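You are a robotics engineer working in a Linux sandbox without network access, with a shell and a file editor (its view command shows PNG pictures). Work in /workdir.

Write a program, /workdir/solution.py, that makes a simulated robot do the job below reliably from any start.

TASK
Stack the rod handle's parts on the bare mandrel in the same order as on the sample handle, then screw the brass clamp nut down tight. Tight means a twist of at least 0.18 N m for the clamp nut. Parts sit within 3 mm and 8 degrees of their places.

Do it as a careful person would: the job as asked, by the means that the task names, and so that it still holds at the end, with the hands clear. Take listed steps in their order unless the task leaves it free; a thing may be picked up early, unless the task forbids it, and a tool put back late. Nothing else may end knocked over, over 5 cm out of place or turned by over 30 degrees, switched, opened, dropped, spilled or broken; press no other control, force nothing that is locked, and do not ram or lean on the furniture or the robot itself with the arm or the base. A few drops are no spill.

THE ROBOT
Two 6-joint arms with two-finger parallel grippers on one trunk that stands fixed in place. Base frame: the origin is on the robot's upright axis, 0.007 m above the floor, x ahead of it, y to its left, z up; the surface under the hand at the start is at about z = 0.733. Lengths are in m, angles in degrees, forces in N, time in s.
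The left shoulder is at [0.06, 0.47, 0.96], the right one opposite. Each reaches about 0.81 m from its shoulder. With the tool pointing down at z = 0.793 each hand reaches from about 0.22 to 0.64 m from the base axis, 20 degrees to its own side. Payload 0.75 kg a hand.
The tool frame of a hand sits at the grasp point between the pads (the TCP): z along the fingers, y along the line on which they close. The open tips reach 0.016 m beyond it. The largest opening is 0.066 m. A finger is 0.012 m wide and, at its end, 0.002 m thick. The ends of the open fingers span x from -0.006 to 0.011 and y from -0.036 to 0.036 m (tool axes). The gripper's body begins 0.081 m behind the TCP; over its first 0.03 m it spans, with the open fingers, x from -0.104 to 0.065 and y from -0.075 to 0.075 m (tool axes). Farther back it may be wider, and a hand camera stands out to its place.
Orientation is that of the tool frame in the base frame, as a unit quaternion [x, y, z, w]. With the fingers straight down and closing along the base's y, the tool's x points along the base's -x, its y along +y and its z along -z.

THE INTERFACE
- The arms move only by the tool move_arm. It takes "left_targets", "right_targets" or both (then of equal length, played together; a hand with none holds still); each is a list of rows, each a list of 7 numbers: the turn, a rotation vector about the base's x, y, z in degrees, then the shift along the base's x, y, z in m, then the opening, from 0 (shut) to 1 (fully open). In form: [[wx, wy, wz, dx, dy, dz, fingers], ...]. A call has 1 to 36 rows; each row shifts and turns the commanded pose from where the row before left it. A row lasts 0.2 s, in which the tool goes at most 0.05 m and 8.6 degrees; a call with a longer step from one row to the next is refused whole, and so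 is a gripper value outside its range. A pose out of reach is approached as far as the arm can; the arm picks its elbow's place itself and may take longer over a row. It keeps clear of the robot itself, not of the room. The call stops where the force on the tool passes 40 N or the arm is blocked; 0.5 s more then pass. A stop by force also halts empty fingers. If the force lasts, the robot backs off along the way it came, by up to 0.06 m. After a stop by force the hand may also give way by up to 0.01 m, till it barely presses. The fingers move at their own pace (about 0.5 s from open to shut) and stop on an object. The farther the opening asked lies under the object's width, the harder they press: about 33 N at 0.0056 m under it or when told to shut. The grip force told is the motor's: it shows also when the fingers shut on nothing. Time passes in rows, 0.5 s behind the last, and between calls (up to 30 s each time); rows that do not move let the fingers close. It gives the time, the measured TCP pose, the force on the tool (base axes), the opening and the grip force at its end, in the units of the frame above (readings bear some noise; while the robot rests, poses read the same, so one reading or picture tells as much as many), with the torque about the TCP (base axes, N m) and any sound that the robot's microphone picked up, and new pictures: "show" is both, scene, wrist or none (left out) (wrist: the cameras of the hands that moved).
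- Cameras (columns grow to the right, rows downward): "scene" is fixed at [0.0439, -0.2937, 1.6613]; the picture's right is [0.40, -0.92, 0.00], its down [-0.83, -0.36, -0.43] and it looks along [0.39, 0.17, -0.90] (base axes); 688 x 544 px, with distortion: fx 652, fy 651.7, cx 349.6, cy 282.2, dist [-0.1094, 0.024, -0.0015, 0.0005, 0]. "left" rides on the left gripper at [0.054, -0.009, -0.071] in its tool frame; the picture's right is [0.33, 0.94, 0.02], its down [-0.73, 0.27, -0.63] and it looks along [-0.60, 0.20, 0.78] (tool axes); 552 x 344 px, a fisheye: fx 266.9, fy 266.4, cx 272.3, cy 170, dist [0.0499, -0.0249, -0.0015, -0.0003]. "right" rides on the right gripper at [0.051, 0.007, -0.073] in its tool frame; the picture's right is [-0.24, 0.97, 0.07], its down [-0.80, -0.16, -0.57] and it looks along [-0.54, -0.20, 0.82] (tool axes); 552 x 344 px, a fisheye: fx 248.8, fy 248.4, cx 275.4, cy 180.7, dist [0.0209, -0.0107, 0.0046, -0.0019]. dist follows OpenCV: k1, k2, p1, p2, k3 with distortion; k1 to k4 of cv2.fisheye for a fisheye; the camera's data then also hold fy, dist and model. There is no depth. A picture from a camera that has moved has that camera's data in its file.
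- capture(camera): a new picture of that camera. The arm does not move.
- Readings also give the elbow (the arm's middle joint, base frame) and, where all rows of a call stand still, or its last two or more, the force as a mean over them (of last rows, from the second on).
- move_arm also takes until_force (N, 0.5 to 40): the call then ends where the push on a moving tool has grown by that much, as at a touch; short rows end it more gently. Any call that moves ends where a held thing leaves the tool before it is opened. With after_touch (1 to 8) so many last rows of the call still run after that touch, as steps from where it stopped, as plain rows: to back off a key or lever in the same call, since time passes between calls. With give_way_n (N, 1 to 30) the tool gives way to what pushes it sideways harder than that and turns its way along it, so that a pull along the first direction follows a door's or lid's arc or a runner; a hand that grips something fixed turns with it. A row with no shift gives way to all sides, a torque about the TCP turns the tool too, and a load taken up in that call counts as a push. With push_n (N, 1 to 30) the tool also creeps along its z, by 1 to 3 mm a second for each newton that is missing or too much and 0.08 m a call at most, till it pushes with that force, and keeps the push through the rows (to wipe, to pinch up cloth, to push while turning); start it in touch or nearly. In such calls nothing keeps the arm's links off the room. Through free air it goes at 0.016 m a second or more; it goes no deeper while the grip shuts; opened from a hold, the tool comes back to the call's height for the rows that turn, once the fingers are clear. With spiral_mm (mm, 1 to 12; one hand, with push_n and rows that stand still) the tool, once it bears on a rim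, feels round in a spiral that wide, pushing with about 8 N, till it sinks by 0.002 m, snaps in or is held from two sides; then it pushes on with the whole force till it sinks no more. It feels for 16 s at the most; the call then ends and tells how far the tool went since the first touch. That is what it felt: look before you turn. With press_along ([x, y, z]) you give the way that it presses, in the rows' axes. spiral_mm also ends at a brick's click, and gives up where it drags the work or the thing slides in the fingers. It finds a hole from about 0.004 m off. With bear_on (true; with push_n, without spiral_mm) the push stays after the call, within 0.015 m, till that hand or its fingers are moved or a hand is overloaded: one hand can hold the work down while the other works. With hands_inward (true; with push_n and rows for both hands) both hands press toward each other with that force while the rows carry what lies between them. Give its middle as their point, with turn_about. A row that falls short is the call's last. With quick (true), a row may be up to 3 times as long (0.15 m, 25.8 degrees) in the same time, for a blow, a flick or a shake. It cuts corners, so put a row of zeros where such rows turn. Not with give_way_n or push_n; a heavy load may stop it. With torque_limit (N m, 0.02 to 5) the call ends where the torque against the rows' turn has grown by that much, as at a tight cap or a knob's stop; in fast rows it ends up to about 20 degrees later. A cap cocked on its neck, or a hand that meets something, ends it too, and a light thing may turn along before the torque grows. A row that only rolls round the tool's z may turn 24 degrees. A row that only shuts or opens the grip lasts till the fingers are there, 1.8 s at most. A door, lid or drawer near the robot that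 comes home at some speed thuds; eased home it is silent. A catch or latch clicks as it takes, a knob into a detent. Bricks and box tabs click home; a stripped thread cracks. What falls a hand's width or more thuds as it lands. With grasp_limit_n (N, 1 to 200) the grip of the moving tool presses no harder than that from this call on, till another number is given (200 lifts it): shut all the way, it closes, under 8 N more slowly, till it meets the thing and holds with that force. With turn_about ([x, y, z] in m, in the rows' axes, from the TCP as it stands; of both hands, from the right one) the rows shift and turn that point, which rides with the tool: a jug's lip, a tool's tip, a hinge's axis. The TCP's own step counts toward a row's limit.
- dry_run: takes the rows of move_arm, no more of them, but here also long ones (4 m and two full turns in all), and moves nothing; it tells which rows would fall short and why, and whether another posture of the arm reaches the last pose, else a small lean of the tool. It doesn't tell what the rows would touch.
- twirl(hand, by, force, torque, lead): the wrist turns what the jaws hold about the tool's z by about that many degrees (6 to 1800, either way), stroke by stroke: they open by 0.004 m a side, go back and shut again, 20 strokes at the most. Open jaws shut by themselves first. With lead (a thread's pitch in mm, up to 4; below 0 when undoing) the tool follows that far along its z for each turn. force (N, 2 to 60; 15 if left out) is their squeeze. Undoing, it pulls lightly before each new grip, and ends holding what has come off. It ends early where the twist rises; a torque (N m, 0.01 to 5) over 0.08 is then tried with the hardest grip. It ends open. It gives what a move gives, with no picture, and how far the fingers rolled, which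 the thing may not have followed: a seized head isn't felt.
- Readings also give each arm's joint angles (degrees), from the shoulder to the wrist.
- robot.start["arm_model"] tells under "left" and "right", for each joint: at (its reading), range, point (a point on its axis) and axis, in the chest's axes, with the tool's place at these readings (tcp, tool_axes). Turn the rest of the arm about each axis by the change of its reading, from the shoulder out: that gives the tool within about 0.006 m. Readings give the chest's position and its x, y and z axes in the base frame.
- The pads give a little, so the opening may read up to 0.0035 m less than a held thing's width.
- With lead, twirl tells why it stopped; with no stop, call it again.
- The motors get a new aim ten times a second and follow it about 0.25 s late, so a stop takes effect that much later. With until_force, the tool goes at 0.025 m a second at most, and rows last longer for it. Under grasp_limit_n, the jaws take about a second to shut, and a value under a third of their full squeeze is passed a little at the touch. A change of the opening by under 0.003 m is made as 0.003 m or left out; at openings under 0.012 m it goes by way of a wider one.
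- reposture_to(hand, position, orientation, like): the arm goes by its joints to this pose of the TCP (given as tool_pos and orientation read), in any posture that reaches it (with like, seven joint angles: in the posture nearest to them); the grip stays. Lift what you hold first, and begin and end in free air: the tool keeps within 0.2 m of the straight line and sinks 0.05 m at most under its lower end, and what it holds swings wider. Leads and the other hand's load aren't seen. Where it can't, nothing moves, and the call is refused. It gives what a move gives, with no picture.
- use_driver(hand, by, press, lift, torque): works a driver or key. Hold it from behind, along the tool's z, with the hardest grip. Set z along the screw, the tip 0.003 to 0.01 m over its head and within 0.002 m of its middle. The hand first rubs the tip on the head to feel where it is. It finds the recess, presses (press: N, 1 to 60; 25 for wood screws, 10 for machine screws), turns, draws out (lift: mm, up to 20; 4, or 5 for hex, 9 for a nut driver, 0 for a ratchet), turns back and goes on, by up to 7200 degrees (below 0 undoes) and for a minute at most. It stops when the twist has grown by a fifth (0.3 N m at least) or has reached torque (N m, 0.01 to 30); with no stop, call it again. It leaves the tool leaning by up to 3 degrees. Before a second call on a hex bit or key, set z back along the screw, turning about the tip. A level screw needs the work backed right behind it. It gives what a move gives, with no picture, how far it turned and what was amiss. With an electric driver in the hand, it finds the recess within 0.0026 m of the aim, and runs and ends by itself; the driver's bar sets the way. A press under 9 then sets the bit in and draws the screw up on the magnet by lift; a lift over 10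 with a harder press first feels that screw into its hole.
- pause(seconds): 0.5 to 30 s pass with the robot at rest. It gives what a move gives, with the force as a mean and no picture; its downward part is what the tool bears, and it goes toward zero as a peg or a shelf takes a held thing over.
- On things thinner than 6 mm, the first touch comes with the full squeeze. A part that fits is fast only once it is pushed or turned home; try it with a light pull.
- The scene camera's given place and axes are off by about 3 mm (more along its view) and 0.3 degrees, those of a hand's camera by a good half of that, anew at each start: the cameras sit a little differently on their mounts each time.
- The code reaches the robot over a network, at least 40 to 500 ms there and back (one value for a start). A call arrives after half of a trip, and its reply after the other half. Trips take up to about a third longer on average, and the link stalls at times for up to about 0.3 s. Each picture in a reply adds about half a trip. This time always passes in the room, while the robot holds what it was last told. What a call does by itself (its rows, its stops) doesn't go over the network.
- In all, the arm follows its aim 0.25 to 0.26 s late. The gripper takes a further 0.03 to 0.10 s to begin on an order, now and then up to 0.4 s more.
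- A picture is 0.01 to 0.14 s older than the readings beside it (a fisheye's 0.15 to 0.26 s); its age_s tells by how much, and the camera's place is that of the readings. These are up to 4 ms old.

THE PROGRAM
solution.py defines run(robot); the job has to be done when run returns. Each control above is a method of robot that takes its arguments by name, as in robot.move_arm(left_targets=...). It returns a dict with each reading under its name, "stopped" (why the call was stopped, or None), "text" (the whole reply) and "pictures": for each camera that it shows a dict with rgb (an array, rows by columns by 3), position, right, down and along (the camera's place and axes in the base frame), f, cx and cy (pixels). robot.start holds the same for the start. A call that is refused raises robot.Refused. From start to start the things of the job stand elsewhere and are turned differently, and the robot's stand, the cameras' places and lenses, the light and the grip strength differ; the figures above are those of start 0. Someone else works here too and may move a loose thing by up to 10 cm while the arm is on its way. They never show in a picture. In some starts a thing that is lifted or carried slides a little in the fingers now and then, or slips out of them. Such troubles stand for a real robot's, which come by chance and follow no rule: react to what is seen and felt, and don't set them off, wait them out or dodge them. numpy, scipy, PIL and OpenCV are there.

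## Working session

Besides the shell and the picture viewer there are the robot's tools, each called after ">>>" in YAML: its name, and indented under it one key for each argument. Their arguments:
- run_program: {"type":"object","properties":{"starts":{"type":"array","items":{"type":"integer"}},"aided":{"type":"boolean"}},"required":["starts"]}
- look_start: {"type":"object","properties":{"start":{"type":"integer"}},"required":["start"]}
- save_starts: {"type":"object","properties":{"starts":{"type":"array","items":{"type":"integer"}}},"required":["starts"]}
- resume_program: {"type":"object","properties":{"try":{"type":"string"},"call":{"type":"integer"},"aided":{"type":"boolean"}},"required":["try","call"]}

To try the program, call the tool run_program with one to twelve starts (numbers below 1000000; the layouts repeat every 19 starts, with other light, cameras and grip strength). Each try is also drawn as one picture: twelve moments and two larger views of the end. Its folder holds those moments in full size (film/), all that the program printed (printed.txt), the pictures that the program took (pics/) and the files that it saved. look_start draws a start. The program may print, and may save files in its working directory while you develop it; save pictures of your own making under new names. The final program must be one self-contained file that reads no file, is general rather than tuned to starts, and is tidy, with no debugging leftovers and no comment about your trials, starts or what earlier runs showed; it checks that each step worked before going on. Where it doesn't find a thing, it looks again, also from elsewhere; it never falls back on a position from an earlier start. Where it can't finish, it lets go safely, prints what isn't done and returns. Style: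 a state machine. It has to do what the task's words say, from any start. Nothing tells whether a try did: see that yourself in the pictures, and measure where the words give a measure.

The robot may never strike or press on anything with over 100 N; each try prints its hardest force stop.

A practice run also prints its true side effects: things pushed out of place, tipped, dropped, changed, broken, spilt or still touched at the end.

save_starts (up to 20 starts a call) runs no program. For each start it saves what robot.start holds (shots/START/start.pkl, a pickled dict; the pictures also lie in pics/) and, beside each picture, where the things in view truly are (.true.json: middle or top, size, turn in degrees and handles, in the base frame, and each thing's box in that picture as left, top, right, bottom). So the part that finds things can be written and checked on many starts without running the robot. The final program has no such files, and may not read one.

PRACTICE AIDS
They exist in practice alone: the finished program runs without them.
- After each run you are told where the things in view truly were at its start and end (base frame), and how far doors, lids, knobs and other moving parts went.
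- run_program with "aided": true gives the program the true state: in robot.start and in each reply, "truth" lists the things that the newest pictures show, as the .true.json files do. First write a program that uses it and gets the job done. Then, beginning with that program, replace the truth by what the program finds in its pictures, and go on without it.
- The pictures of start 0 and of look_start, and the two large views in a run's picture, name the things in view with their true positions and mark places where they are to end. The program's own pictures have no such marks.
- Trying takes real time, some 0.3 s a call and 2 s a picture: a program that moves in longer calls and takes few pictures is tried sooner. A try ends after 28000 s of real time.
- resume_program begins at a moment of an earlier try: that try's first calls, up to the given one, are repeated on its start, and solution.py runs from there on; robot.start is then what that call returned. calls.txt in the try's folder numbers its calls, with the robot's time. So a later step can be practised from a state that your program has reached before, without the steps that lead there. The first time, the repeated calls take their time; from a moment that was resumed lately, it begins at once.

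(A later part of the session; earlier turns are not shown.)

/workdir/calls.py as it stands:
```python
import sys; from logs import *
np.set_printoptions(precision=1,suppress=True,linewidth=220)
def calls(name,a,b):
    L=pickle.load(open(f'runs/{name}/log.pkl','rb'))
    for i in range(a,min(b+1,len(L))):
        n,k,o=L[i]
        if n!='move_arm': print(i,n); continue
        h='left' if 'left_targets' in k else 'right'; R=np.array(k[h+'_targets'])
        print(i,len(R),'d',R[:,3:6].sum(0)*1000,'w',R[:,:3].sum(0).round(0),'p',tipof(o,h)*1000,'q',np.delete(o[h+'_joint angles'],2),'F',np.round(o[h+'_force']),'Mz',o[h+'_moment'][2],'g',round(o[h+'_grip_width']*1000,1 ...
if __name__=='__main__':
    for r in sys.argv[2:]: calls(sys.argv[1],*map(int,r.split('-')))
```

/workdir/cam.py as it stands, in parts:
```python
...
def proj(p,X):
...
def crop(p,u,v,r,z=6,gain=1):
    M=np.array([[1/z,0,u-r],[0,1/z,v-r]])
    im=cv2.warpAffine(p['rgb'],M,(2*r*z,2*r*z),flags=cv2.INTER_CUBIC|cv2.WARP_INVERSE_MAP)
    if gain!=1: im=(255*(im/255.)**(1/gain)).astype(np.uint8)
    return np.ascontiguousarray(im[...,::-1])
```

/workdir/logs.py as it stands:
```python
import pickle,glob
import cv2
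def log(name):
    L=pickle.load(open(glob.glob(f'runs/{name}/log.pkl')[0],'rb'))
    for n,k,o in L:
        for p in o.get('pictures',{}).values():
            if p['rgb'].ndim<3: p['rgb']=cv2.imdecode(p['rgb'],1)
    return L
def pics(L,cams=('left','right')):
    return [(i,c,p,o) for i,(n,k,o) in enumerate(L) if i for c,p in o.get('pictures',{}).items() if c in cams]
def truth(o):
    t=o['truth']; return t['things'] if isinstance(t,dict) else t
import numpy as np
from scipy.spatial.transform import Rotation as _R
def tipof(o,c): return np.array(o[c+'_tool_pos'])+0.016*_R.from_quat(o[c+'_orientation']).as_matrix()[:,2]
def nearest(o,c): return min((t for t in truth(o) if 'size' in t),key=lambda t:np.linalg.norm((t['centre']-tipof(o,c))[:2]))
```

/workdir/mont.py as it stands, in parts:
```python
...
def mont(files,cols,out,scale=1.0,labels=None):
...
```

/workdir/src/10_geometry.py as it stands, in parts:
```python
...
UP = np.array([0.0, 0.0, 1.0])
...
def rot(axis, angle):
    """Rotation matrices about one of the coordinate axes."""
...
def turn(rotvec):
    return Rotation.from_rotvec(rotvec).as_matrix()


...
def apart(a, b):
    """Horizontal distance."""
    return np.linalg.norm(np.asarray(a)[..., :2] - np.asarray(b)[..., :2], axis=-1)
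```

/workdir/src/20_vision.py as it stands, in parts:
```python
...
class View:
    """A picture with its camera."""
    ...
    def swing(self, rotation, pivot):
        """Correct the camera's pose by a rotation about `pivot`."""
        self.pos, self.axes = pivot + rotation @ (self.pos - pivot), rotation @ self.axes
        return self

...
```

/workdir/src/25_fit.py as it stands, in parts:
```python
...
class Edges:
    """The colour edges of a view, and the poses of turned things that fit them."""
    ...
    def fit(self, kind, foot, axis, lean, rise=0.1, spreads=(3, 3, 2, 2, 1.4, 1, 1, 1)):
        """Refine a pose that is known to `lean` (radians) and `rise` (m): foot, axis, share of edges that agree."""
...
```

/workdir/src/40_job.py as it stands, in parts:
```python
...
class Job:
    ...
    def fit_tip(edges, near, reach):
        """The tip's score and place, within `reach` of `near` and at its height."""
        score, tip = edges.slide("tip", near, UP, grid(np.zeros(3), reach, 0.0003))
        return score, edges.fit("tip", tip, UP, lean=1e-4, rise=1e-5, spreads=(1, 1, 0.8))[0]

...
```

```bash
cd /workdir && python calls.py 016_start0 73-80 194-203 230-238 | cut -c1-170; python - <<'E'
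from fitlib import *
L=log('016_start0'); ims=[];lab=[]
prev=1
for i,c,p,o in pics(L):
    w=o[c+'_grip_width']
    if w<0.03 and prev>0.03: ims.append(crop(p,*proj(p,tipof(o,c)),75,2,1.5)); lab.append(i)
    prev=w
i,c,p,o=[x for x in pics(L) if x[0]==263][0]; ims.append(crop(p,*proj(p,tipof(o,c)),75,2,1.5)); lab.append(i)
mont(ims,5,'v/a.png',1,lab)
E
```

```text
73 23 d [-156.4   39.5 -192.4] w [ 7. -3. 86.] p [256.2   9.8 811.5] q [ 61.7  40.8  74.4  16.3  64.9 -82.7] F [2. 1. 3.] Mz 0.06 g 40.5 
74 4 d [  3.9  -2.7 -48. ] w [0. 0. 0.] p [259.7   7.4 764.7] q [ 61.2  45.4  75.8  17.3  59.4 -85.4] F [1. 1. 2.] Mz 0.07 g 40.5 
75 4 d [  3.4   4.1 -11.8] w [ 1.  1. -0.] p [259.5   6.7 748.3] q [ 60.6  47.7  75.   19.   59.1 -87.1] F [-4. -6.  3.] Mz 0.03 g 40.5 
76 3 d [-1.6  2.4 -3. ] w [0. 0. 0.] p [259.8   7.4 745.2] q [ 60.6  48.2  74.7  19.1  58.8 -87.2] F [-4. -8.  5.] Mz 0.02 g 40.5 
77 3 d [-0.1  0.9 -3. ] w [0. 0. 0.] p [259.9   7.6 745.1] q [ 60.6  48.3  74.7  19.1  58.8 -87.1] F [ -4. -11.   7.] Mz 0.0 g 40.0 
78 3 d [-0.2  0.7 -3. ] w [0. 0. 0.] p [261.6   9.8 744.8] q [ 60.6  48.5  74.1  19.1  58.8 -86.8] F [ -7. -16.  12.] Mz -0.18 g 39.2 
79 3 d [0. 0. 0.] w [0. 0. 0.] p [262.8  11.4 744.6] q [ 60.6  48.6  74.1  19.   58.2 -86.8] F [-2. -8.  8.] Mz 0.12 g 24.6 
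80 26 d [149.5 -43.1 254.3] w [ -7.   2. -86.] p [414.3 -29.6 994.3] q [49.2 41.3 37.   5.2 94.1 -0.6] F [ 0. -0.  2.] Mz 0.01 g 24.6 
194 17 d [ -77.2 -118.1 -162.3] w [ -4.   2. -52.] p [ 338.3 -152.3  846.5] q [ 50.4  18.9 104.1  -3.9  52.5  54.2] F [1. 1. 3.] Mz -0.01 g 40.5 
195 4 d [  5.9  -9.1 -46.7] w [0. 0. 0.] p [ 343.  -160.5  798.2] q [ 49.1  23.9 107.2  -4.3  44.4  53.6] F [0. 1. 3.] Mz -0.08 g 40.5 
196 5 d [  5.    6.3 -48.4] w [-1.  0.  0.] p [ 343.8 -161.4  745.9] q [ 49.2  31.6 106.5  -5.5  39.2  54.4] F [-4. -3.  2.] Mz -0.05 g 40.5 
197 3 d [ 3.7  1.1 -3.1] w [0. 0. 0.] p [ 348.1 -158.9  743.1] q [ 48.9  32.5 105.4  -5.5  39.2  54.4] F [-4. -4.  2.] Mz -0.09 g 40.5 
198 3 d [-6.4 -3.3 -4.6] w [0. 0. 0.] p [ 347.  -159.9  739.8] q [ 49.   32.6 106.3  -5.6  37.7  54.6] F [2. 2. 3.] Mz 0.02 g 40.5 
199 3 d [-1.1  0.1 -4.4] w [0. 0. 0.] p [ 346.1 -158.9  736.1] q [ 49.2  33.1 106.4  -5.7  37.1  54.9] F [2. 1. 3.] Mz -0.02 g 40.5 
200 3 d [ 4.5  2.2 -0.3] w [0. 0. 0.] p [ 346.1 -158.5  735.7] q [ 49.2  33.3 106.   -5.6  37.5  54.9] F [-9. -7. 11.] Mz -0.01 g 41.0 
201 3 d [ 0.9  0.2 -3. ] w [0. 0. 0.] p [ 346.3 -158.5  735.7] q [ 49.2  33.3 106.   -5.6  37.5  54.9] F [-12. -10.  17.] Mz -0.06 g 41.3 
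202 3 d [0. 0. 0.] w [0. 0. 0.] p [ 348.7 -158.8  735.6] q [ 48.9  33.4 105.8  -5.8  37.5  54.8] F [-8. -9. 14.] Mz -0.01 g 24.8 
203 21 d [ 68.2 126.6 253.4] w [ 5. -2. 52.] p [418.3 -27.3 979.3] q [49.  42.3 38.1  5.2 92.3 -1. ] F [2. 4. 3.] Mz -0.01 g 24.8 
230 29 d [  19.7 -125.2 -193.8] w [ -10.    4. -131.] p [ 433.2 -163.2  810.1] q [ 41.4  40.5  74.3  -4.5  73.1 122.9] F [1. 2. 3.] Mz -0.03 g 41.8 
231 5 d [  0.6  -7.1 -53. ] w [0. 0. 0.] p [ 433.6 -165.9  758. ] q [ 41.1  45.4  76.2  -4.8  66.4 123.2] F [2. 2. 2.] Mz 0.0 g 41.8 
232 4 d [  4.2   1.  -16. ] w [ 1.  1. -0.] p [ 434.3 -170.4  740.1] q [ 40.3  47.4  76.2  -4.   65.  122.1] F [-3. -3.  3.] Mz 0.03 g 41.8 
233 3 d [ 1.1  1.5 -3. ] w [0. 0. 0.] p [ 435.  -169.8  737.1] q [ 40.3  48.   75.7  -4.   65.  122.1] F [-7. -7.  4.] Mz -0.04 g 41.6 
234 3 d [ 0.4  0.9 -3. ] w [0. 0. 0.] p [ 436.  -169.3  737.3] q [ 40.3  48.2  75.2  -4.   65.2 122.2] F [-13. -12.  11.] Mz -0.05 g 40.8 
235 3 d [-3.5 -2.2 -3. ] w [0. 0. 0.] p [ 436.1 -169.5  737.1] q [ 40.3  48.1  75.5  -4.1  64.8 122.3] F [-2. -1. 17.] Mz -0.08 g 40.5 
236 3 d [0. 0. 0.] w [0. 0. 0.] p [ 438.3 -168.6  736.9] q [ 40.2  48.1  75.5  -4.1  64.3 122.3] F [-1. -2. 10.] Mz 0.02 g 24.6 
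237 32 d [-21.6 134.8 261.7] w [  9.  -5. 131.] p [415.2 -28.  990.2] q [49.3 41.3 37.7  5.  93.1 -0.4] F [2. 2. 3.] Mz -0.02 g 24.6 
238 3 d [ 0.8 -6.3  1.8] w [0. 0. 0.] p [415.  -32.  977.8] q [49.1 41.3 40.   5.  92.3 -0.9] F [6. 8. 3.] Mz 0.0 g 24.6 
```

View /workdir/v/a.png

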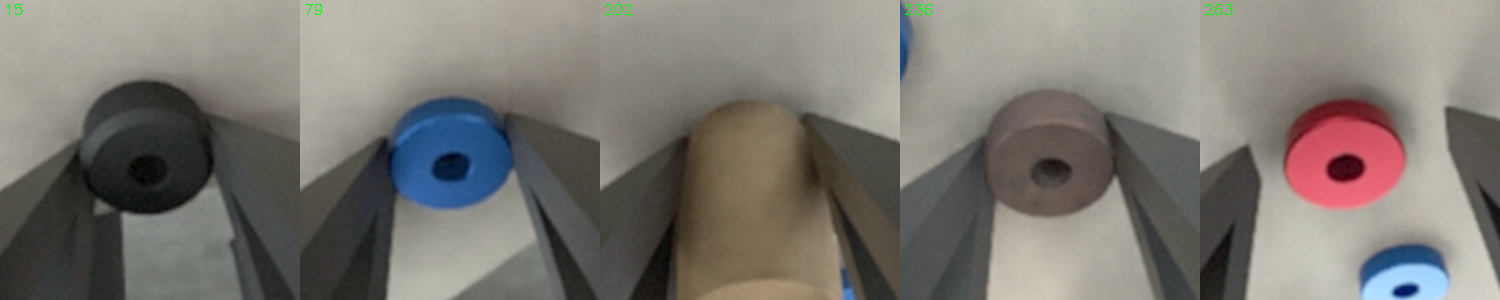

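```bash
cd /workdir && cat > t5.py <<'E'
from fitlib import *
np.set_printoptions(precision=2)
L=log('016_start0'); E=turn(np.radians([-1.56,-4.67,0.03])); M=np.array([414.2,-32.43,961.14])/1000; H=rot(2,np.radians(50.8)); s=0.93
for i,c,p,o in pics(L):
    t=tipof(o,c)
    if apart(t,M)>0.04: continue
    v=View(p).swing(E,t); e=Edges(v,s); sc,tip=Job.fit_tip(e,M,0.005)
    f,_,q=e.fit('stand',M-0.225*UP,UP,1e-4,1e-5)
    print(i,((t-M)@H*1000).round(0),'tip',((tip-M)@H*1000)[:2],round(sc,2),'foot',((f-M)@H*1000)[:2],round(q,2),np.delete(o[c+'_joint angles'],2)[[1,2,4]])
E
python t5.py
```

```text
4 [ 3. -8. 35.] tip [-2.38 -1.48] 0.45 foot [-3.9 -2.2] 0.66 [40.8 37.3 93.4]
5 [ 5. 18. 47.] tip [ 0.38 -1.8 ] 0.56 foot [-2.23 -3.79] 0.71 [43.2 30.5 97.9]
6 [ 2. -2. 25.] tip [-0.38 -0.59] 0.52 foot [-0.59 -0.41] 0.96 [42.5 36.1 95. ]
7 [  2. -26.  18.] tip [-1.76 -0.34] 0.5 foot [-1.18  0.15] 0.79 [42.7 37.2 94.1]
8 [ 1. 21. 16.] tip [ 1.7  -0.19] 0.61 foot [ 0.65 -0.47] 0.96 [42.3 38.3 93.6]
9 [ 2. -2. 10.] tip [-0.24 -0.44] 0.54 foot [-0.5  -0.03] 0.93 [42.4 39.  92.8]
16 [ 3. -1. 20.] tip [-4.21 -0.27] 0.36 foot [ 0.44 -1.1 ] 0.88 [41.6 38.8 92.5]
24 [-2.  1. 38.] tip [-0.01 -0.89] 0.52 foot [-0.52 -0.38] 0.96 [43.6 31.6 99.4]
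34 [-3. -0. 35.] tip [-3.14 -0.27] 0.5 foot [-0.58 -0.2 ] 0.92 [43.8 31.7 99.5]
44 [-5.  1. 38.] tip [-4.5   0.13] 0.39 foot [-0.51  0.27] 0.95 [42.7 33.3 98.9]
50 [-2.  0. 31.] tip [-4.72 -0.01] 0.4 foot [-0.36 -0.17] 0.96 [42.3 35.3 96.7]
57 [-1. -0. 34.] tip [-0.03 -0.57] 0.4 foot [-0.32 -0.37] 0.95 [42.9 33.6 97.5]
63 [ 1. -0. 39.] tip [-0.1  -1.45] 0.47 foot [-0.52 -1.38] 0.9 [44.5 29.8 99.6]
72 [ 3. -0. 33.] tip [-0.24 -0.98] 0.53 foot [-0.14 -1.17] 0.93 [42.5 34.7 95.8]
80 [ 2.  2. 33.] tip [ 0.32 -0.77] 0.55 foot [ 0.22 -1.23] 0.83 [41.3 37.  94.1]
87 [ 1. -1. 32.] tip [ 0.12 -0.79] 0.54 foot [-0.24 -0.77] 0.95 [42.1 35.7 95.6]
95 [ 0. -1. 32.] tip [-1.66 -0.58] 0.51 foot [-1.89 -0.85] 0.95 [41.2 37.2 94.5]
103 [-1. -1. 37.] tip [-0.3 -0.2] 0.51 foot [-0.23 -0.58] 0.95 [40.1 38.3 93.9]
110 [ 2. -0. 31.] tip [-0.22 -0.94] 0.54 foot [-0.53 -0.71] 0.95 [43.2 33.7 96.8]
117 [-1. -2. 32.] tip [-0.17 -0.48] 0.53 foot [-0.34 -0.34] 0.94 [41.7 36.5 95.4]
124 [ 1. -1. 29.] tip [ 0.12 -0.86] 0.55 foot [-0.21 -0.63] 0.9 [42.8 34.9 96.3]
131 [ 2. -2. 36.] tip [-0.57 -0.74] 0.52 foot [-0.55 -0.8 ] 0.95 [43.  33.2 97.2]
139 [ 3. -1. 33.] tip [-0.76 -1.07] 0.5 foot [-0.87 -1.36] 0.85 [42.9 34.  96.2]
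147 [-2. -0. 29.] tip [ 0.14 -0.3 ] 0.54 foot [-0.17 -0.01] 0.96 [41.4 37.5 95. ]
153 [ 3. -1. 34.] tip [-0.36 -1.32] 0.51 foot [-0.48 -1.34] 0.95 [43.3 32.8 97.2]
162 [ 0. -2. 36.] tip [-0.41 -0.62] 0.52 foot [-0.29 -0.88] 0.94 [41.4 36.1 95.3]
170 [ 3. -2. 36.] tip [ 0.1  -1.19] 0.53 foot [ 0.02 -1.51] 0.8 [41.8 35.3 95.3]
176 [ 1. -0. 36.] tip [-0.2  -0.98] 0.52 foot [-0.52 -1.02] 0.95 [42.5 34.  96.8]
183 [ 4. -2. 34.] tip [ 0.02 -1.37] 0.5 foot [-0.17 -1.57] 0.9 [43.8 32.  97.5]
191 [-0. -2. 33.] tip [-0.09 -0.56] 0.5 foot [-0.5  -0.55] 0.96 [41.8 35.9 95.7]
193 [-1. -1. 34.] tip [-0.12 -0.66] 0.5 foot [-0.46 -0.45] 0.95 [41.8 35.7 96. ]
203 [ 7.  0. 18.] tip [-0.22 -0.9 ] 0.58 foot [ 0.33 -1.2 ] 0.79 [42.3 38.1 92.3]
211 [ 2. -1. 32.] tip [-0.27 -0.9 ] 0.52 foot [-0.51 -0.79] 0.95 [43.3 33.4 96.9]
217 [ 1. -2. 27.] tip [-0.26 -0.8 ] 0.53 foot [-0.61 -0.52] 0.94 [42.9 35.1 95.9]
229 [ 1. -2. 36.] tip [ 0.06 -0.64] 0.53 foot [ 0.16 -0.96] 0.92 [41.3 36.3 95. ]
237 [ 4.  2. 29.] tip [ 0.3  -0.93] 0.55 foot [ 0.23 -1.47] 0.78 [41.3 37.7 93.1]
246 [ 1.  0. 37.] tip [-1.22 -0.85] 0.47 foot [-1.34 -1.25] 0.95 [42.  34.7 96.3]
252 [-2. -1. 31.] tip [-0.18 -0.53] 0.48 foot [-0.43 -0.02] 0.96 [43.3 33.5 98. ]
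260 [ 1. -1. 41.] tip [ 0.43 -0.95] 0.51 foot [ 0.46 -1.39] 0.95 [41.8 34.6 96.3]
```

```bash
cd /workdir && ls -la . src && cat head.py src/10_geometry.py src/20_vision.py
```

```text
.:
total 164
drwxr-xr-x  9 agent agent  4096 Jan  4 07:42 .
drwxr-xr-x 22 root  root   4096 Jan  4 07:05 ..
drwxr-xr-x  2 agent agent  4096 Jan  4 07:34 __pycache__
-rw-r--r--  1 agent agent    97 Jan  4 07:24 build.sh
-rw-r--r--  1 agent agent   748 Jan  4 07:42 calls.py
-rw-r--r--  1 agent agent  1982 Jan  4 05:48 cam.py
-rw-r--r--  1 agent agent  1067 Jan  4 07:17 data.py
-rw-r--r--  1 agent agent  1209 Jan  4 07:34 dev.py
-rw-r--r--  1 agent agent  1492 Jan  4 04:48 dump.py
-rw-r--r--  1 agent agent  2173 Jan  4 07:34 exp.py
-rw-r--r--  1 agent agent  2132 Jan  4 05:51 explib.py
-rw-r--r--  1 agent agent  1474 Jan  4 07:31 fitlib.py
-rw-r--r--  1 agent agent   166 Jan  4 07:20 head.py
-rw-r--r--  1 agent agent  1370 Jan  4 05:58 kin.py
-rw-r--r--  1 agent agent   165 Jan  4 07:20 lib.py
-rw-r--r--  1 agent agent   787 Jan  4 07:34 logs.py
-rw-r--r--  1 agent agent   628 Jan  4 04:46 mont.py
drwxr-xr-x  2 agent agent  4096 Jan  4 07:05 pics
drwxr-xr-x 19 agent agent  4096 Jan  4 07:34 runs
drwxr-xr-x 41 agent agent  4096 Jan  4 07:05 shots
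-rw-r--r--  1 agent agent 45722 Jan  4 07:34 solution.py
drwxr-xr-x  2 agent agent  4096 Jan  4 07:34 src
drwxr-xr-x  3 agent agent  4096 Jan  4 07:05 start0
-rw-r--r--  1 agent agent  1719 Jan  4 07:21 t.py
-rw-r--r--  1 agent agent   689 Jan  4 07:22 t2.py
-rw-r--r--  1 agent agent   759 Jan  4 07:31 t3.py
-rw-r--r--  1 agent agent   588 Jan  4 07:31 t4.py
-rw-r--r--  1 agent agent   538 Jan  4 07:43 t5.py
-rw-r--r--  1 agent agent  2132 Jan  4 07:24 tour.py
drwxr-xr-x  2 agent agent  4096 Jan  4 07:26 v

src:
total 64
drwxr-xr-x 2 agent agent  4096 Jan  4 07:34 .
drwxr-xr-x 9 agent agent  4096 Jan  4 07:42 ..
-rw-r--r-- 1 agent agent  1478 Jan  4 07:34 10_geometry.py
-rw-r--r-- 1 agent agent 10081 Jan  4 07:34 20_vision.py
-rw-r--r-- 1 agent agent  6701 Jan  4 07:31 25_fit.py
-rw-r--r-- 1 agent agent  8653 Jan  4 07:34 28_arm.py
-rw-r--r-- 1 agent agent  4312 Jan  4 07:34 30_room.py
-rw-r--r-- 1 agent agent 10949 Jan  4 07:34 40_job.py
import cv2
import numpy as np
from scipy.ndimage import distance_transform_edt
from scipy.optimize import least_squares
from scipy.spatial.transform import Rotation

# ---------------------------------------------------------------- geometry

UP = np.array([0.0, 0.0, 1.0])
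DOWN = np.diag([-1.0, 1.0, -1.0])


def unit(v):
    return v / np.linalg.norm(v, axis=-1, keepdims=True)


def rot(axis, angle):
    """Rotation matrices about one of the coordinate axes."""
    angle = np.asarray(angle, float)
    m = np.zeros(angle.shape + (3, 3))
    i, j = (axis + 1) % 3, (axis + 2) % 3
    m[..., axis, axis] = 1
    m[..., i, i] = m[..., j, j] = np.cos(angle)
    m[..., j, i] = np.sin(angle)
    m[..., i, j] = -np.sin(angle)
    return m


def turn(rotvec):
    return Rotation.from_rotvec(rotvec).as_matrix()


def rotvec(matrix):
    return Rotation.from_matrix(matrix).as_rotvec()


def attitude(heading, tilt):
    """Tool axes with the fingers leaning from straight down towards `heading` (degrees)."""
    return rot(2, np.radians(heading)) @ rot(1, -np.radians(tilt)) @ DOWN


def sideways(axis):
    """Two unit vectors square to `axis` and to each other."""
    return np.linalg.svd(axis[None])[2][1:]


def swing_onto(a, b):
    """The smallest rotation that takes the direction `a` to `b`."""
    return Rotation.align_vectors([b], [a])[0].as_matrix()


def at_height(xy, z):
    xy = np.asarray(xy, float)[..., :2]
    return np.concatenate([xy, np.broadcast_to(z, xy.shape[:-1])[..., None]], -1)


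def apart(a, b):
    """Horizontal distance."""
    return np.linalg.norm(np.asarray(a)[..., :2] - np.asarray(b)[..., :2], axis=-1)


# ---------------------------------------------------------------- what things look like

# Colours relative to the table's, as (brightness, red/green, blue/green) in logs: mean, spread.
COLOURS = {
    "table": ((-0.05, 0.0, 0.0), (0.22, 0.025, 0.03)),
    "black": ((-1.1, -0.04, 0.11), (0.27, 0.05, 0.07)),
    "blue": ((-0.65, -0.62, 0.7), (0.45, 0.22, 0.2)),
    "red": ((-0.9, 1.1, 0.05), (0.45, 0.3, 0.28)),
    "cork": ((-0.03, 0.14, -0.22), (0.24, 0.055, 0.08)),
    "burl": ((-0.75, 0.18, -0.03), (0.22, 0.055, 0.07)),
    "brass": ((-0.55, 0.18, -0.7), (0.45, 0.09, 0.18)),
    "silver": ((-0.2, -0.03, 0.09), (0.35, 0.04, 0.045)),
    "slate": ((-0.33, -0.08, 0.17), (0.15, 0.035, 0.05)),
    "wood": ((-0.42, 0.17, -0.12), (0.2, 0.05, 0.06)),
    "yellow": ((0.1, 0.02, -0.58), (0.22, 0.09, 0.2)),
}
RIVALS = {"cork": ["brass", "burl"], "burl": ["black", "cork"], "brass": ["cork"], "yellow": ["cork"], "black": ["burl"]}

# Turned outlines from the foot up: (height mm, radius mm, colour from there to the next point).
OUTLINES = {
    "butt ring": [(0, 13.5, "black"), (2, 15, "black"), (12, 15, "black"), (14, 14, "black")],
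    "blue ring": [(0, 13.5, "blue"), (0.7, 14, "blue"), (7.3, 14, "blue"), (8, 13.5, "blue")],
    "red ring": [(0, 13.5, "red"), (0.7, 14, "red"), (7.3, 14, "red"), (8, 13.5, "red")],
    "burl ring": [(0, 13.5, "burl"), (0.7, 14, "burl"), (11.3, 14, "burl"), (12, 13.5, "burl")],
    "long cork": [(0, 13, "cork"), (12, 13.9, "cork"), (24, 14.2, "cork"), (36, 13.9, "cork"), (48, 13, "cork")],
    "short cork": [(0, 13, "cork"), (6.5, 13.9, "cork"), (13, 14.2, "cork"), (19.5, 13.9, "cork"), (26, 13, "cork")],
    "reel seat": [(0, 12.5, "silver"), (10, 12.5, "silver"), (13, 9.5, "black"), (38, 9.5, "silver"), (41, 12.5, "silver"),
                  (50, 12.5, "black"), (60, 12.5, "black")],
    "winding check": [(0, 12, "silver"), (2, 12, "silver"), (10, 7.5, "silver")],
    "clamp nut": [(0, 13.9, "brass"), (15, 13.9, "brass")],
    "stand": [(0, 50, "slate"), (18, 50, "slate")],
    "tip": [(-30, 4, "steel"), (-21, 4, "thread"), (-1.4, 4, "thread"), (0, 3.05, "steel")],
    "bottle": [(200, 15.5, "yellow"), (213, 15.5, "yellow")],
}
STOCK = ["butt ring", "blue ring", "blue ring", "red ring", "burl ring", "burl ring",
         "long cork", "short cork", "reel seat", "winding check"]
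LOOSE = sorted(set(STOCK)) + ["clamp nut"]
BORE = 0.0045
MANDREL = 0.242


def outline(kind, scale):
    """Heights and radii in metres."""
    return np.array([point[:2] for point in OUTLINES[kind]]).T * scale / 1000


def circle(count, start=0.0, end=2 * np.pi):
    angle = start + (np.arange(count) + 0.5) / count * (end - start)
    return np.stack([np.cos(angle), np.sin(angle), 0 * angle], -1)


def grid(centre, reach, step):
    """Points of a level square grid."""
    x, y = (np.arange(-r, r + step / 2, step) for r in np.broadcast_to(reach, 2))
    return centre + at_height(np.stack(np.meshgrid(x, y, indexing="ij"), -1), 0.0)


class View:
    """A picture with its camera."""

    def __init__(self, picture):
        self.data = picture
        self.pos = np.array(picture["position"])
        self.axes = np.array([picture["right"], picture["down"], picture["along"]]).T
        self.rgb = np.asarray(picture["rgb"], np.float32)
        self.tones, self.maps = None, {}

    def swing(self, rotation, pivot):
        """Correct the camera's pose by a rotation about `pivot`."""
        self.pos, self.axes = pivot + rotation @ (self.pos - pivot), rotation @ self.axes
        return self

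    def project(self, points):
        x, y, z = np.moveaxis((points - self.pos) @ self.axes, -1, 0)
        k = self.data["dist"]
        if self.data["model"] == "fisheye":
            r = np.hypot(x, y) + 1e-12
            t = np.arctan2(r, z)
            gain = t * (1 + t**2 * np.polyval(k[::-1], np.minimum(t**2, 2.0))) / r
            a, b = x * gain, y * gain
        else:
            x, y = x / z, y / z
            r2 = x * x + y * y
            gain = 1 + r2 * (k[0] + r2 * (k[1] + r2 * k[4]))
            a = x * gain + 2 * k[2] * x * y + k[3] * (r2 + 2 * x * x)
            b = y * gain + 2 * k[3] * x * y + k[2] * (r2 + 2 * y * y)
        return np.stack([self.data["f"] * a + self.data["cx"], self.data["fy"] * b + self.data["cy"]], -1)

    @staticmethod
    def pick(image, pixels):
        """The image's values at these pixels; zero outside it."""
        flat = pixels.reshape(-1, 2).astype(np.float32)
        rows = np.pad(flat, ((0, 1024 - len(flat) % 1024), (0, 0))).reshape(-1, 1024, 2)
        values = cv2.remap(image, rows, None, cv2.INTER_LINEAR)
        return values.reshape((-1,) + image.shape[2:])[:len(flat)].reshape(pixels.shape[:-1] + image.shape[2:])

    def balance(self, table_points):
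        """Express all colours relative to the table's, which is the main bright one at these points."""
        r, g, b = np.moveaxis(np.log(cv2.GaussianBlur(self.rgb, (0, 0), 0.8) + 12), -1, 0)
        tones = np.stack([(r + g + b) / 3, r - g, b - g], -1)
        seen = self.pick(cv2.blur(tones, (3, 3)), self.project(table_points)).reshape(-1, 3)
        seen = seen[seen[:, 0] > np.percentile(seen[seen[:, 0] > 0, 0], 90) - 0.35]
        seen = seen[::len(seen) // 600 + 1]
        alike = np.linalg.norm(seen[:, None, 1:] - seen[:, 1:], axis=-1) < 0.03
        tones = tones - np.median(seen[alike[alike.sum(1).argmax()]], 0)
        bare = ((np.hypot(tones[..., 1], tones[..., 2]) < 0.05) & (tones[..., 0] > -0.7)).astype(np.float32)
        level = cv2.blur(bare * tones[..., 0], (91, 91)) / (cv2.blur(bare, (91, 91)) + 0.02)
        tones[..., 0] -= level
        self.tones = tones

    def bare(self):
        """A mask of the pixels that show the table itself, lit or in shade."""
        light, red, blue = np.moveaxis(cv2.blur(self.tones, (3, 3)), -1, 0)
        mask = (np.hypot(red, blue) < 0.04 + 0.07 * np.maximum(-light, 0)) & (light > -0.7)
        return cv2.medianBlur(mask.astype(np.uint8), 5)

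    def density(self, colour):
        mean, spread = np.float32(COLOURS[colour])
        return np.exp(-0.5 * (((self.tones - mean) / spread) ** 2).sum(-1))

    def share(self, colour, points):
        """How well the picture has this colour at these points, from 0 to 1."""
        if colour not in self.maps:
            own = self.density(colour)
            rival = sum(self.density(other) for other in RIVALS.get(colour, ()))
            rival = rival + (colour != "table") * 3 * self.density("table")
            self.maps[colour] = own / (own + rival + np.float32(0.02))
        return self.pick(self.maps[colour], self.project(points))

    def around(self, feet, shape):
        """`shape` placed on each foot, turned so that its x points to the camera."""
        x = unit(at_height(self.pos - feet, 0.0) + 1e-9)[..., None, :]
        return feet[..., None, :] + shape[:, :1] * x + shape[:, 1:2] * np.cross(UP, x) + shape[:, 2:] * UP

    def likeness(self, kind, feet, scale):
        """How well an upright thing of this kind standing at each of `feet` explains the picture."""
        z, r = outline(kind, scale)
        colours = [point[2] for point in OUTLINES[kind]]
        distance = np.linalg.norm(self.pos - feet, axis=-1)
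        steep, slant = (self.pos[2] - feet[:, 2]) / distance, apart(self.pos, feet) / distance
        blur = max(0.0025, 2.2 * distance.mean() / self.data["f"])

        def mean(colour, shape):
            return self.share(colour, self.around(feet, shape)).mean(-1)

        face = np.concatenate([circle(10) * (BORE + (r[-1] - BORE) * k) for k in (0.4, 0.7)]) + z[-1] * UP
        area = steep * np.pi * r[-1] ** 2
        inside = area * mean(colours[-1], face)
        deep = np.array([blur / max(steep.mean(), 0.5), blur, 0])
        before, behind = circle(6, -1.5, 1.5), circle(6, 1.64, 4.64)
        spill = [mean(colours[0], before * (r[0] + deep) + z[0] * UP),
                 mean(colours[-1], behind * (r.max() + deep) + z[-1] * UP)]
        for i in range(len(z) - 1):
            at = (np.arange(4) + 0.5) / 4
            zs, rs = z[i] + at * (z[i + 1] - z[i]), r[i] + at * (r[i + 1] - r[i])
            band = (r[i] + r[i + 1]) * (slant * (z[i + 1] - z[i]) + np.pi * steep * max(r[i] - r[i + 1] - 0.002, 0))
            inside = inside + band * mean(colours[i], np.concatenate([circle(4, -1.1, 1.1) * b + a * UP for a, b in zip(zs, rs)]))
            area = area + band
        score = inside / area * (1 - np.mean(spill, 0)) * (1 - 0.3 * np.max(spill, 0))
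        if z[0] == 0:
            ground = np.concatenate([before * (r[0] + 2 * deep), behind * (r.max() + 2 * deep) + z[-1] * UP])
            score = score * np.clip(0.3 + 1.1 * mean("table", ground), 0, 1)
        if kind in LOOSE:
            light = np.ascontiguousarray(self.tones[..., 0])
            hole = self.pick(light, self.project(self.around(feet, circle(4) * BORE * 0.4 + z[-1] * UP))).mean(-1)
            top = self.pick(light, self.project(self.around(feet, face))).mean(-1)
            if colours[-1] in ("cork", "silver"):
                score = score * np.clip(0.35 + 2 * (top - hole), 0.2, 1)
            elif colours[-1] == "black":
                score = score * np.clip(0.85 + 2 * (top - hole), 0.4, 1)
        return score

    def search(self, kind, feet, scale, least=0.3):
        """Places among `feet` where this kind of thing seems to stand, best first, with their scores."""
        feet = feet.reshape(-1, 3)
        z, r = outline(kind, scale)
        feet = feet[self.share(OUTLINES[kind][-1][2], feet[:, None] + circle(3) * 0.72 * r[-1] + z[-1] * UP).mean(-1) > 0.25]
        if not len(feet):
            return []
        score, found = self.likeness(kind, feet, scale), []
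        while score.max() > least and len(found) < 6:
            best = score.argmax()
            near = apart(feet, feet[best]) < 1.5 * r.max()
            weight = np.maximum(score - 0.93 * score[best], 0) * near
            found.append((float(score[best]), weight @ feet / weight.sum()))
            score = score * ~near
        return found
```

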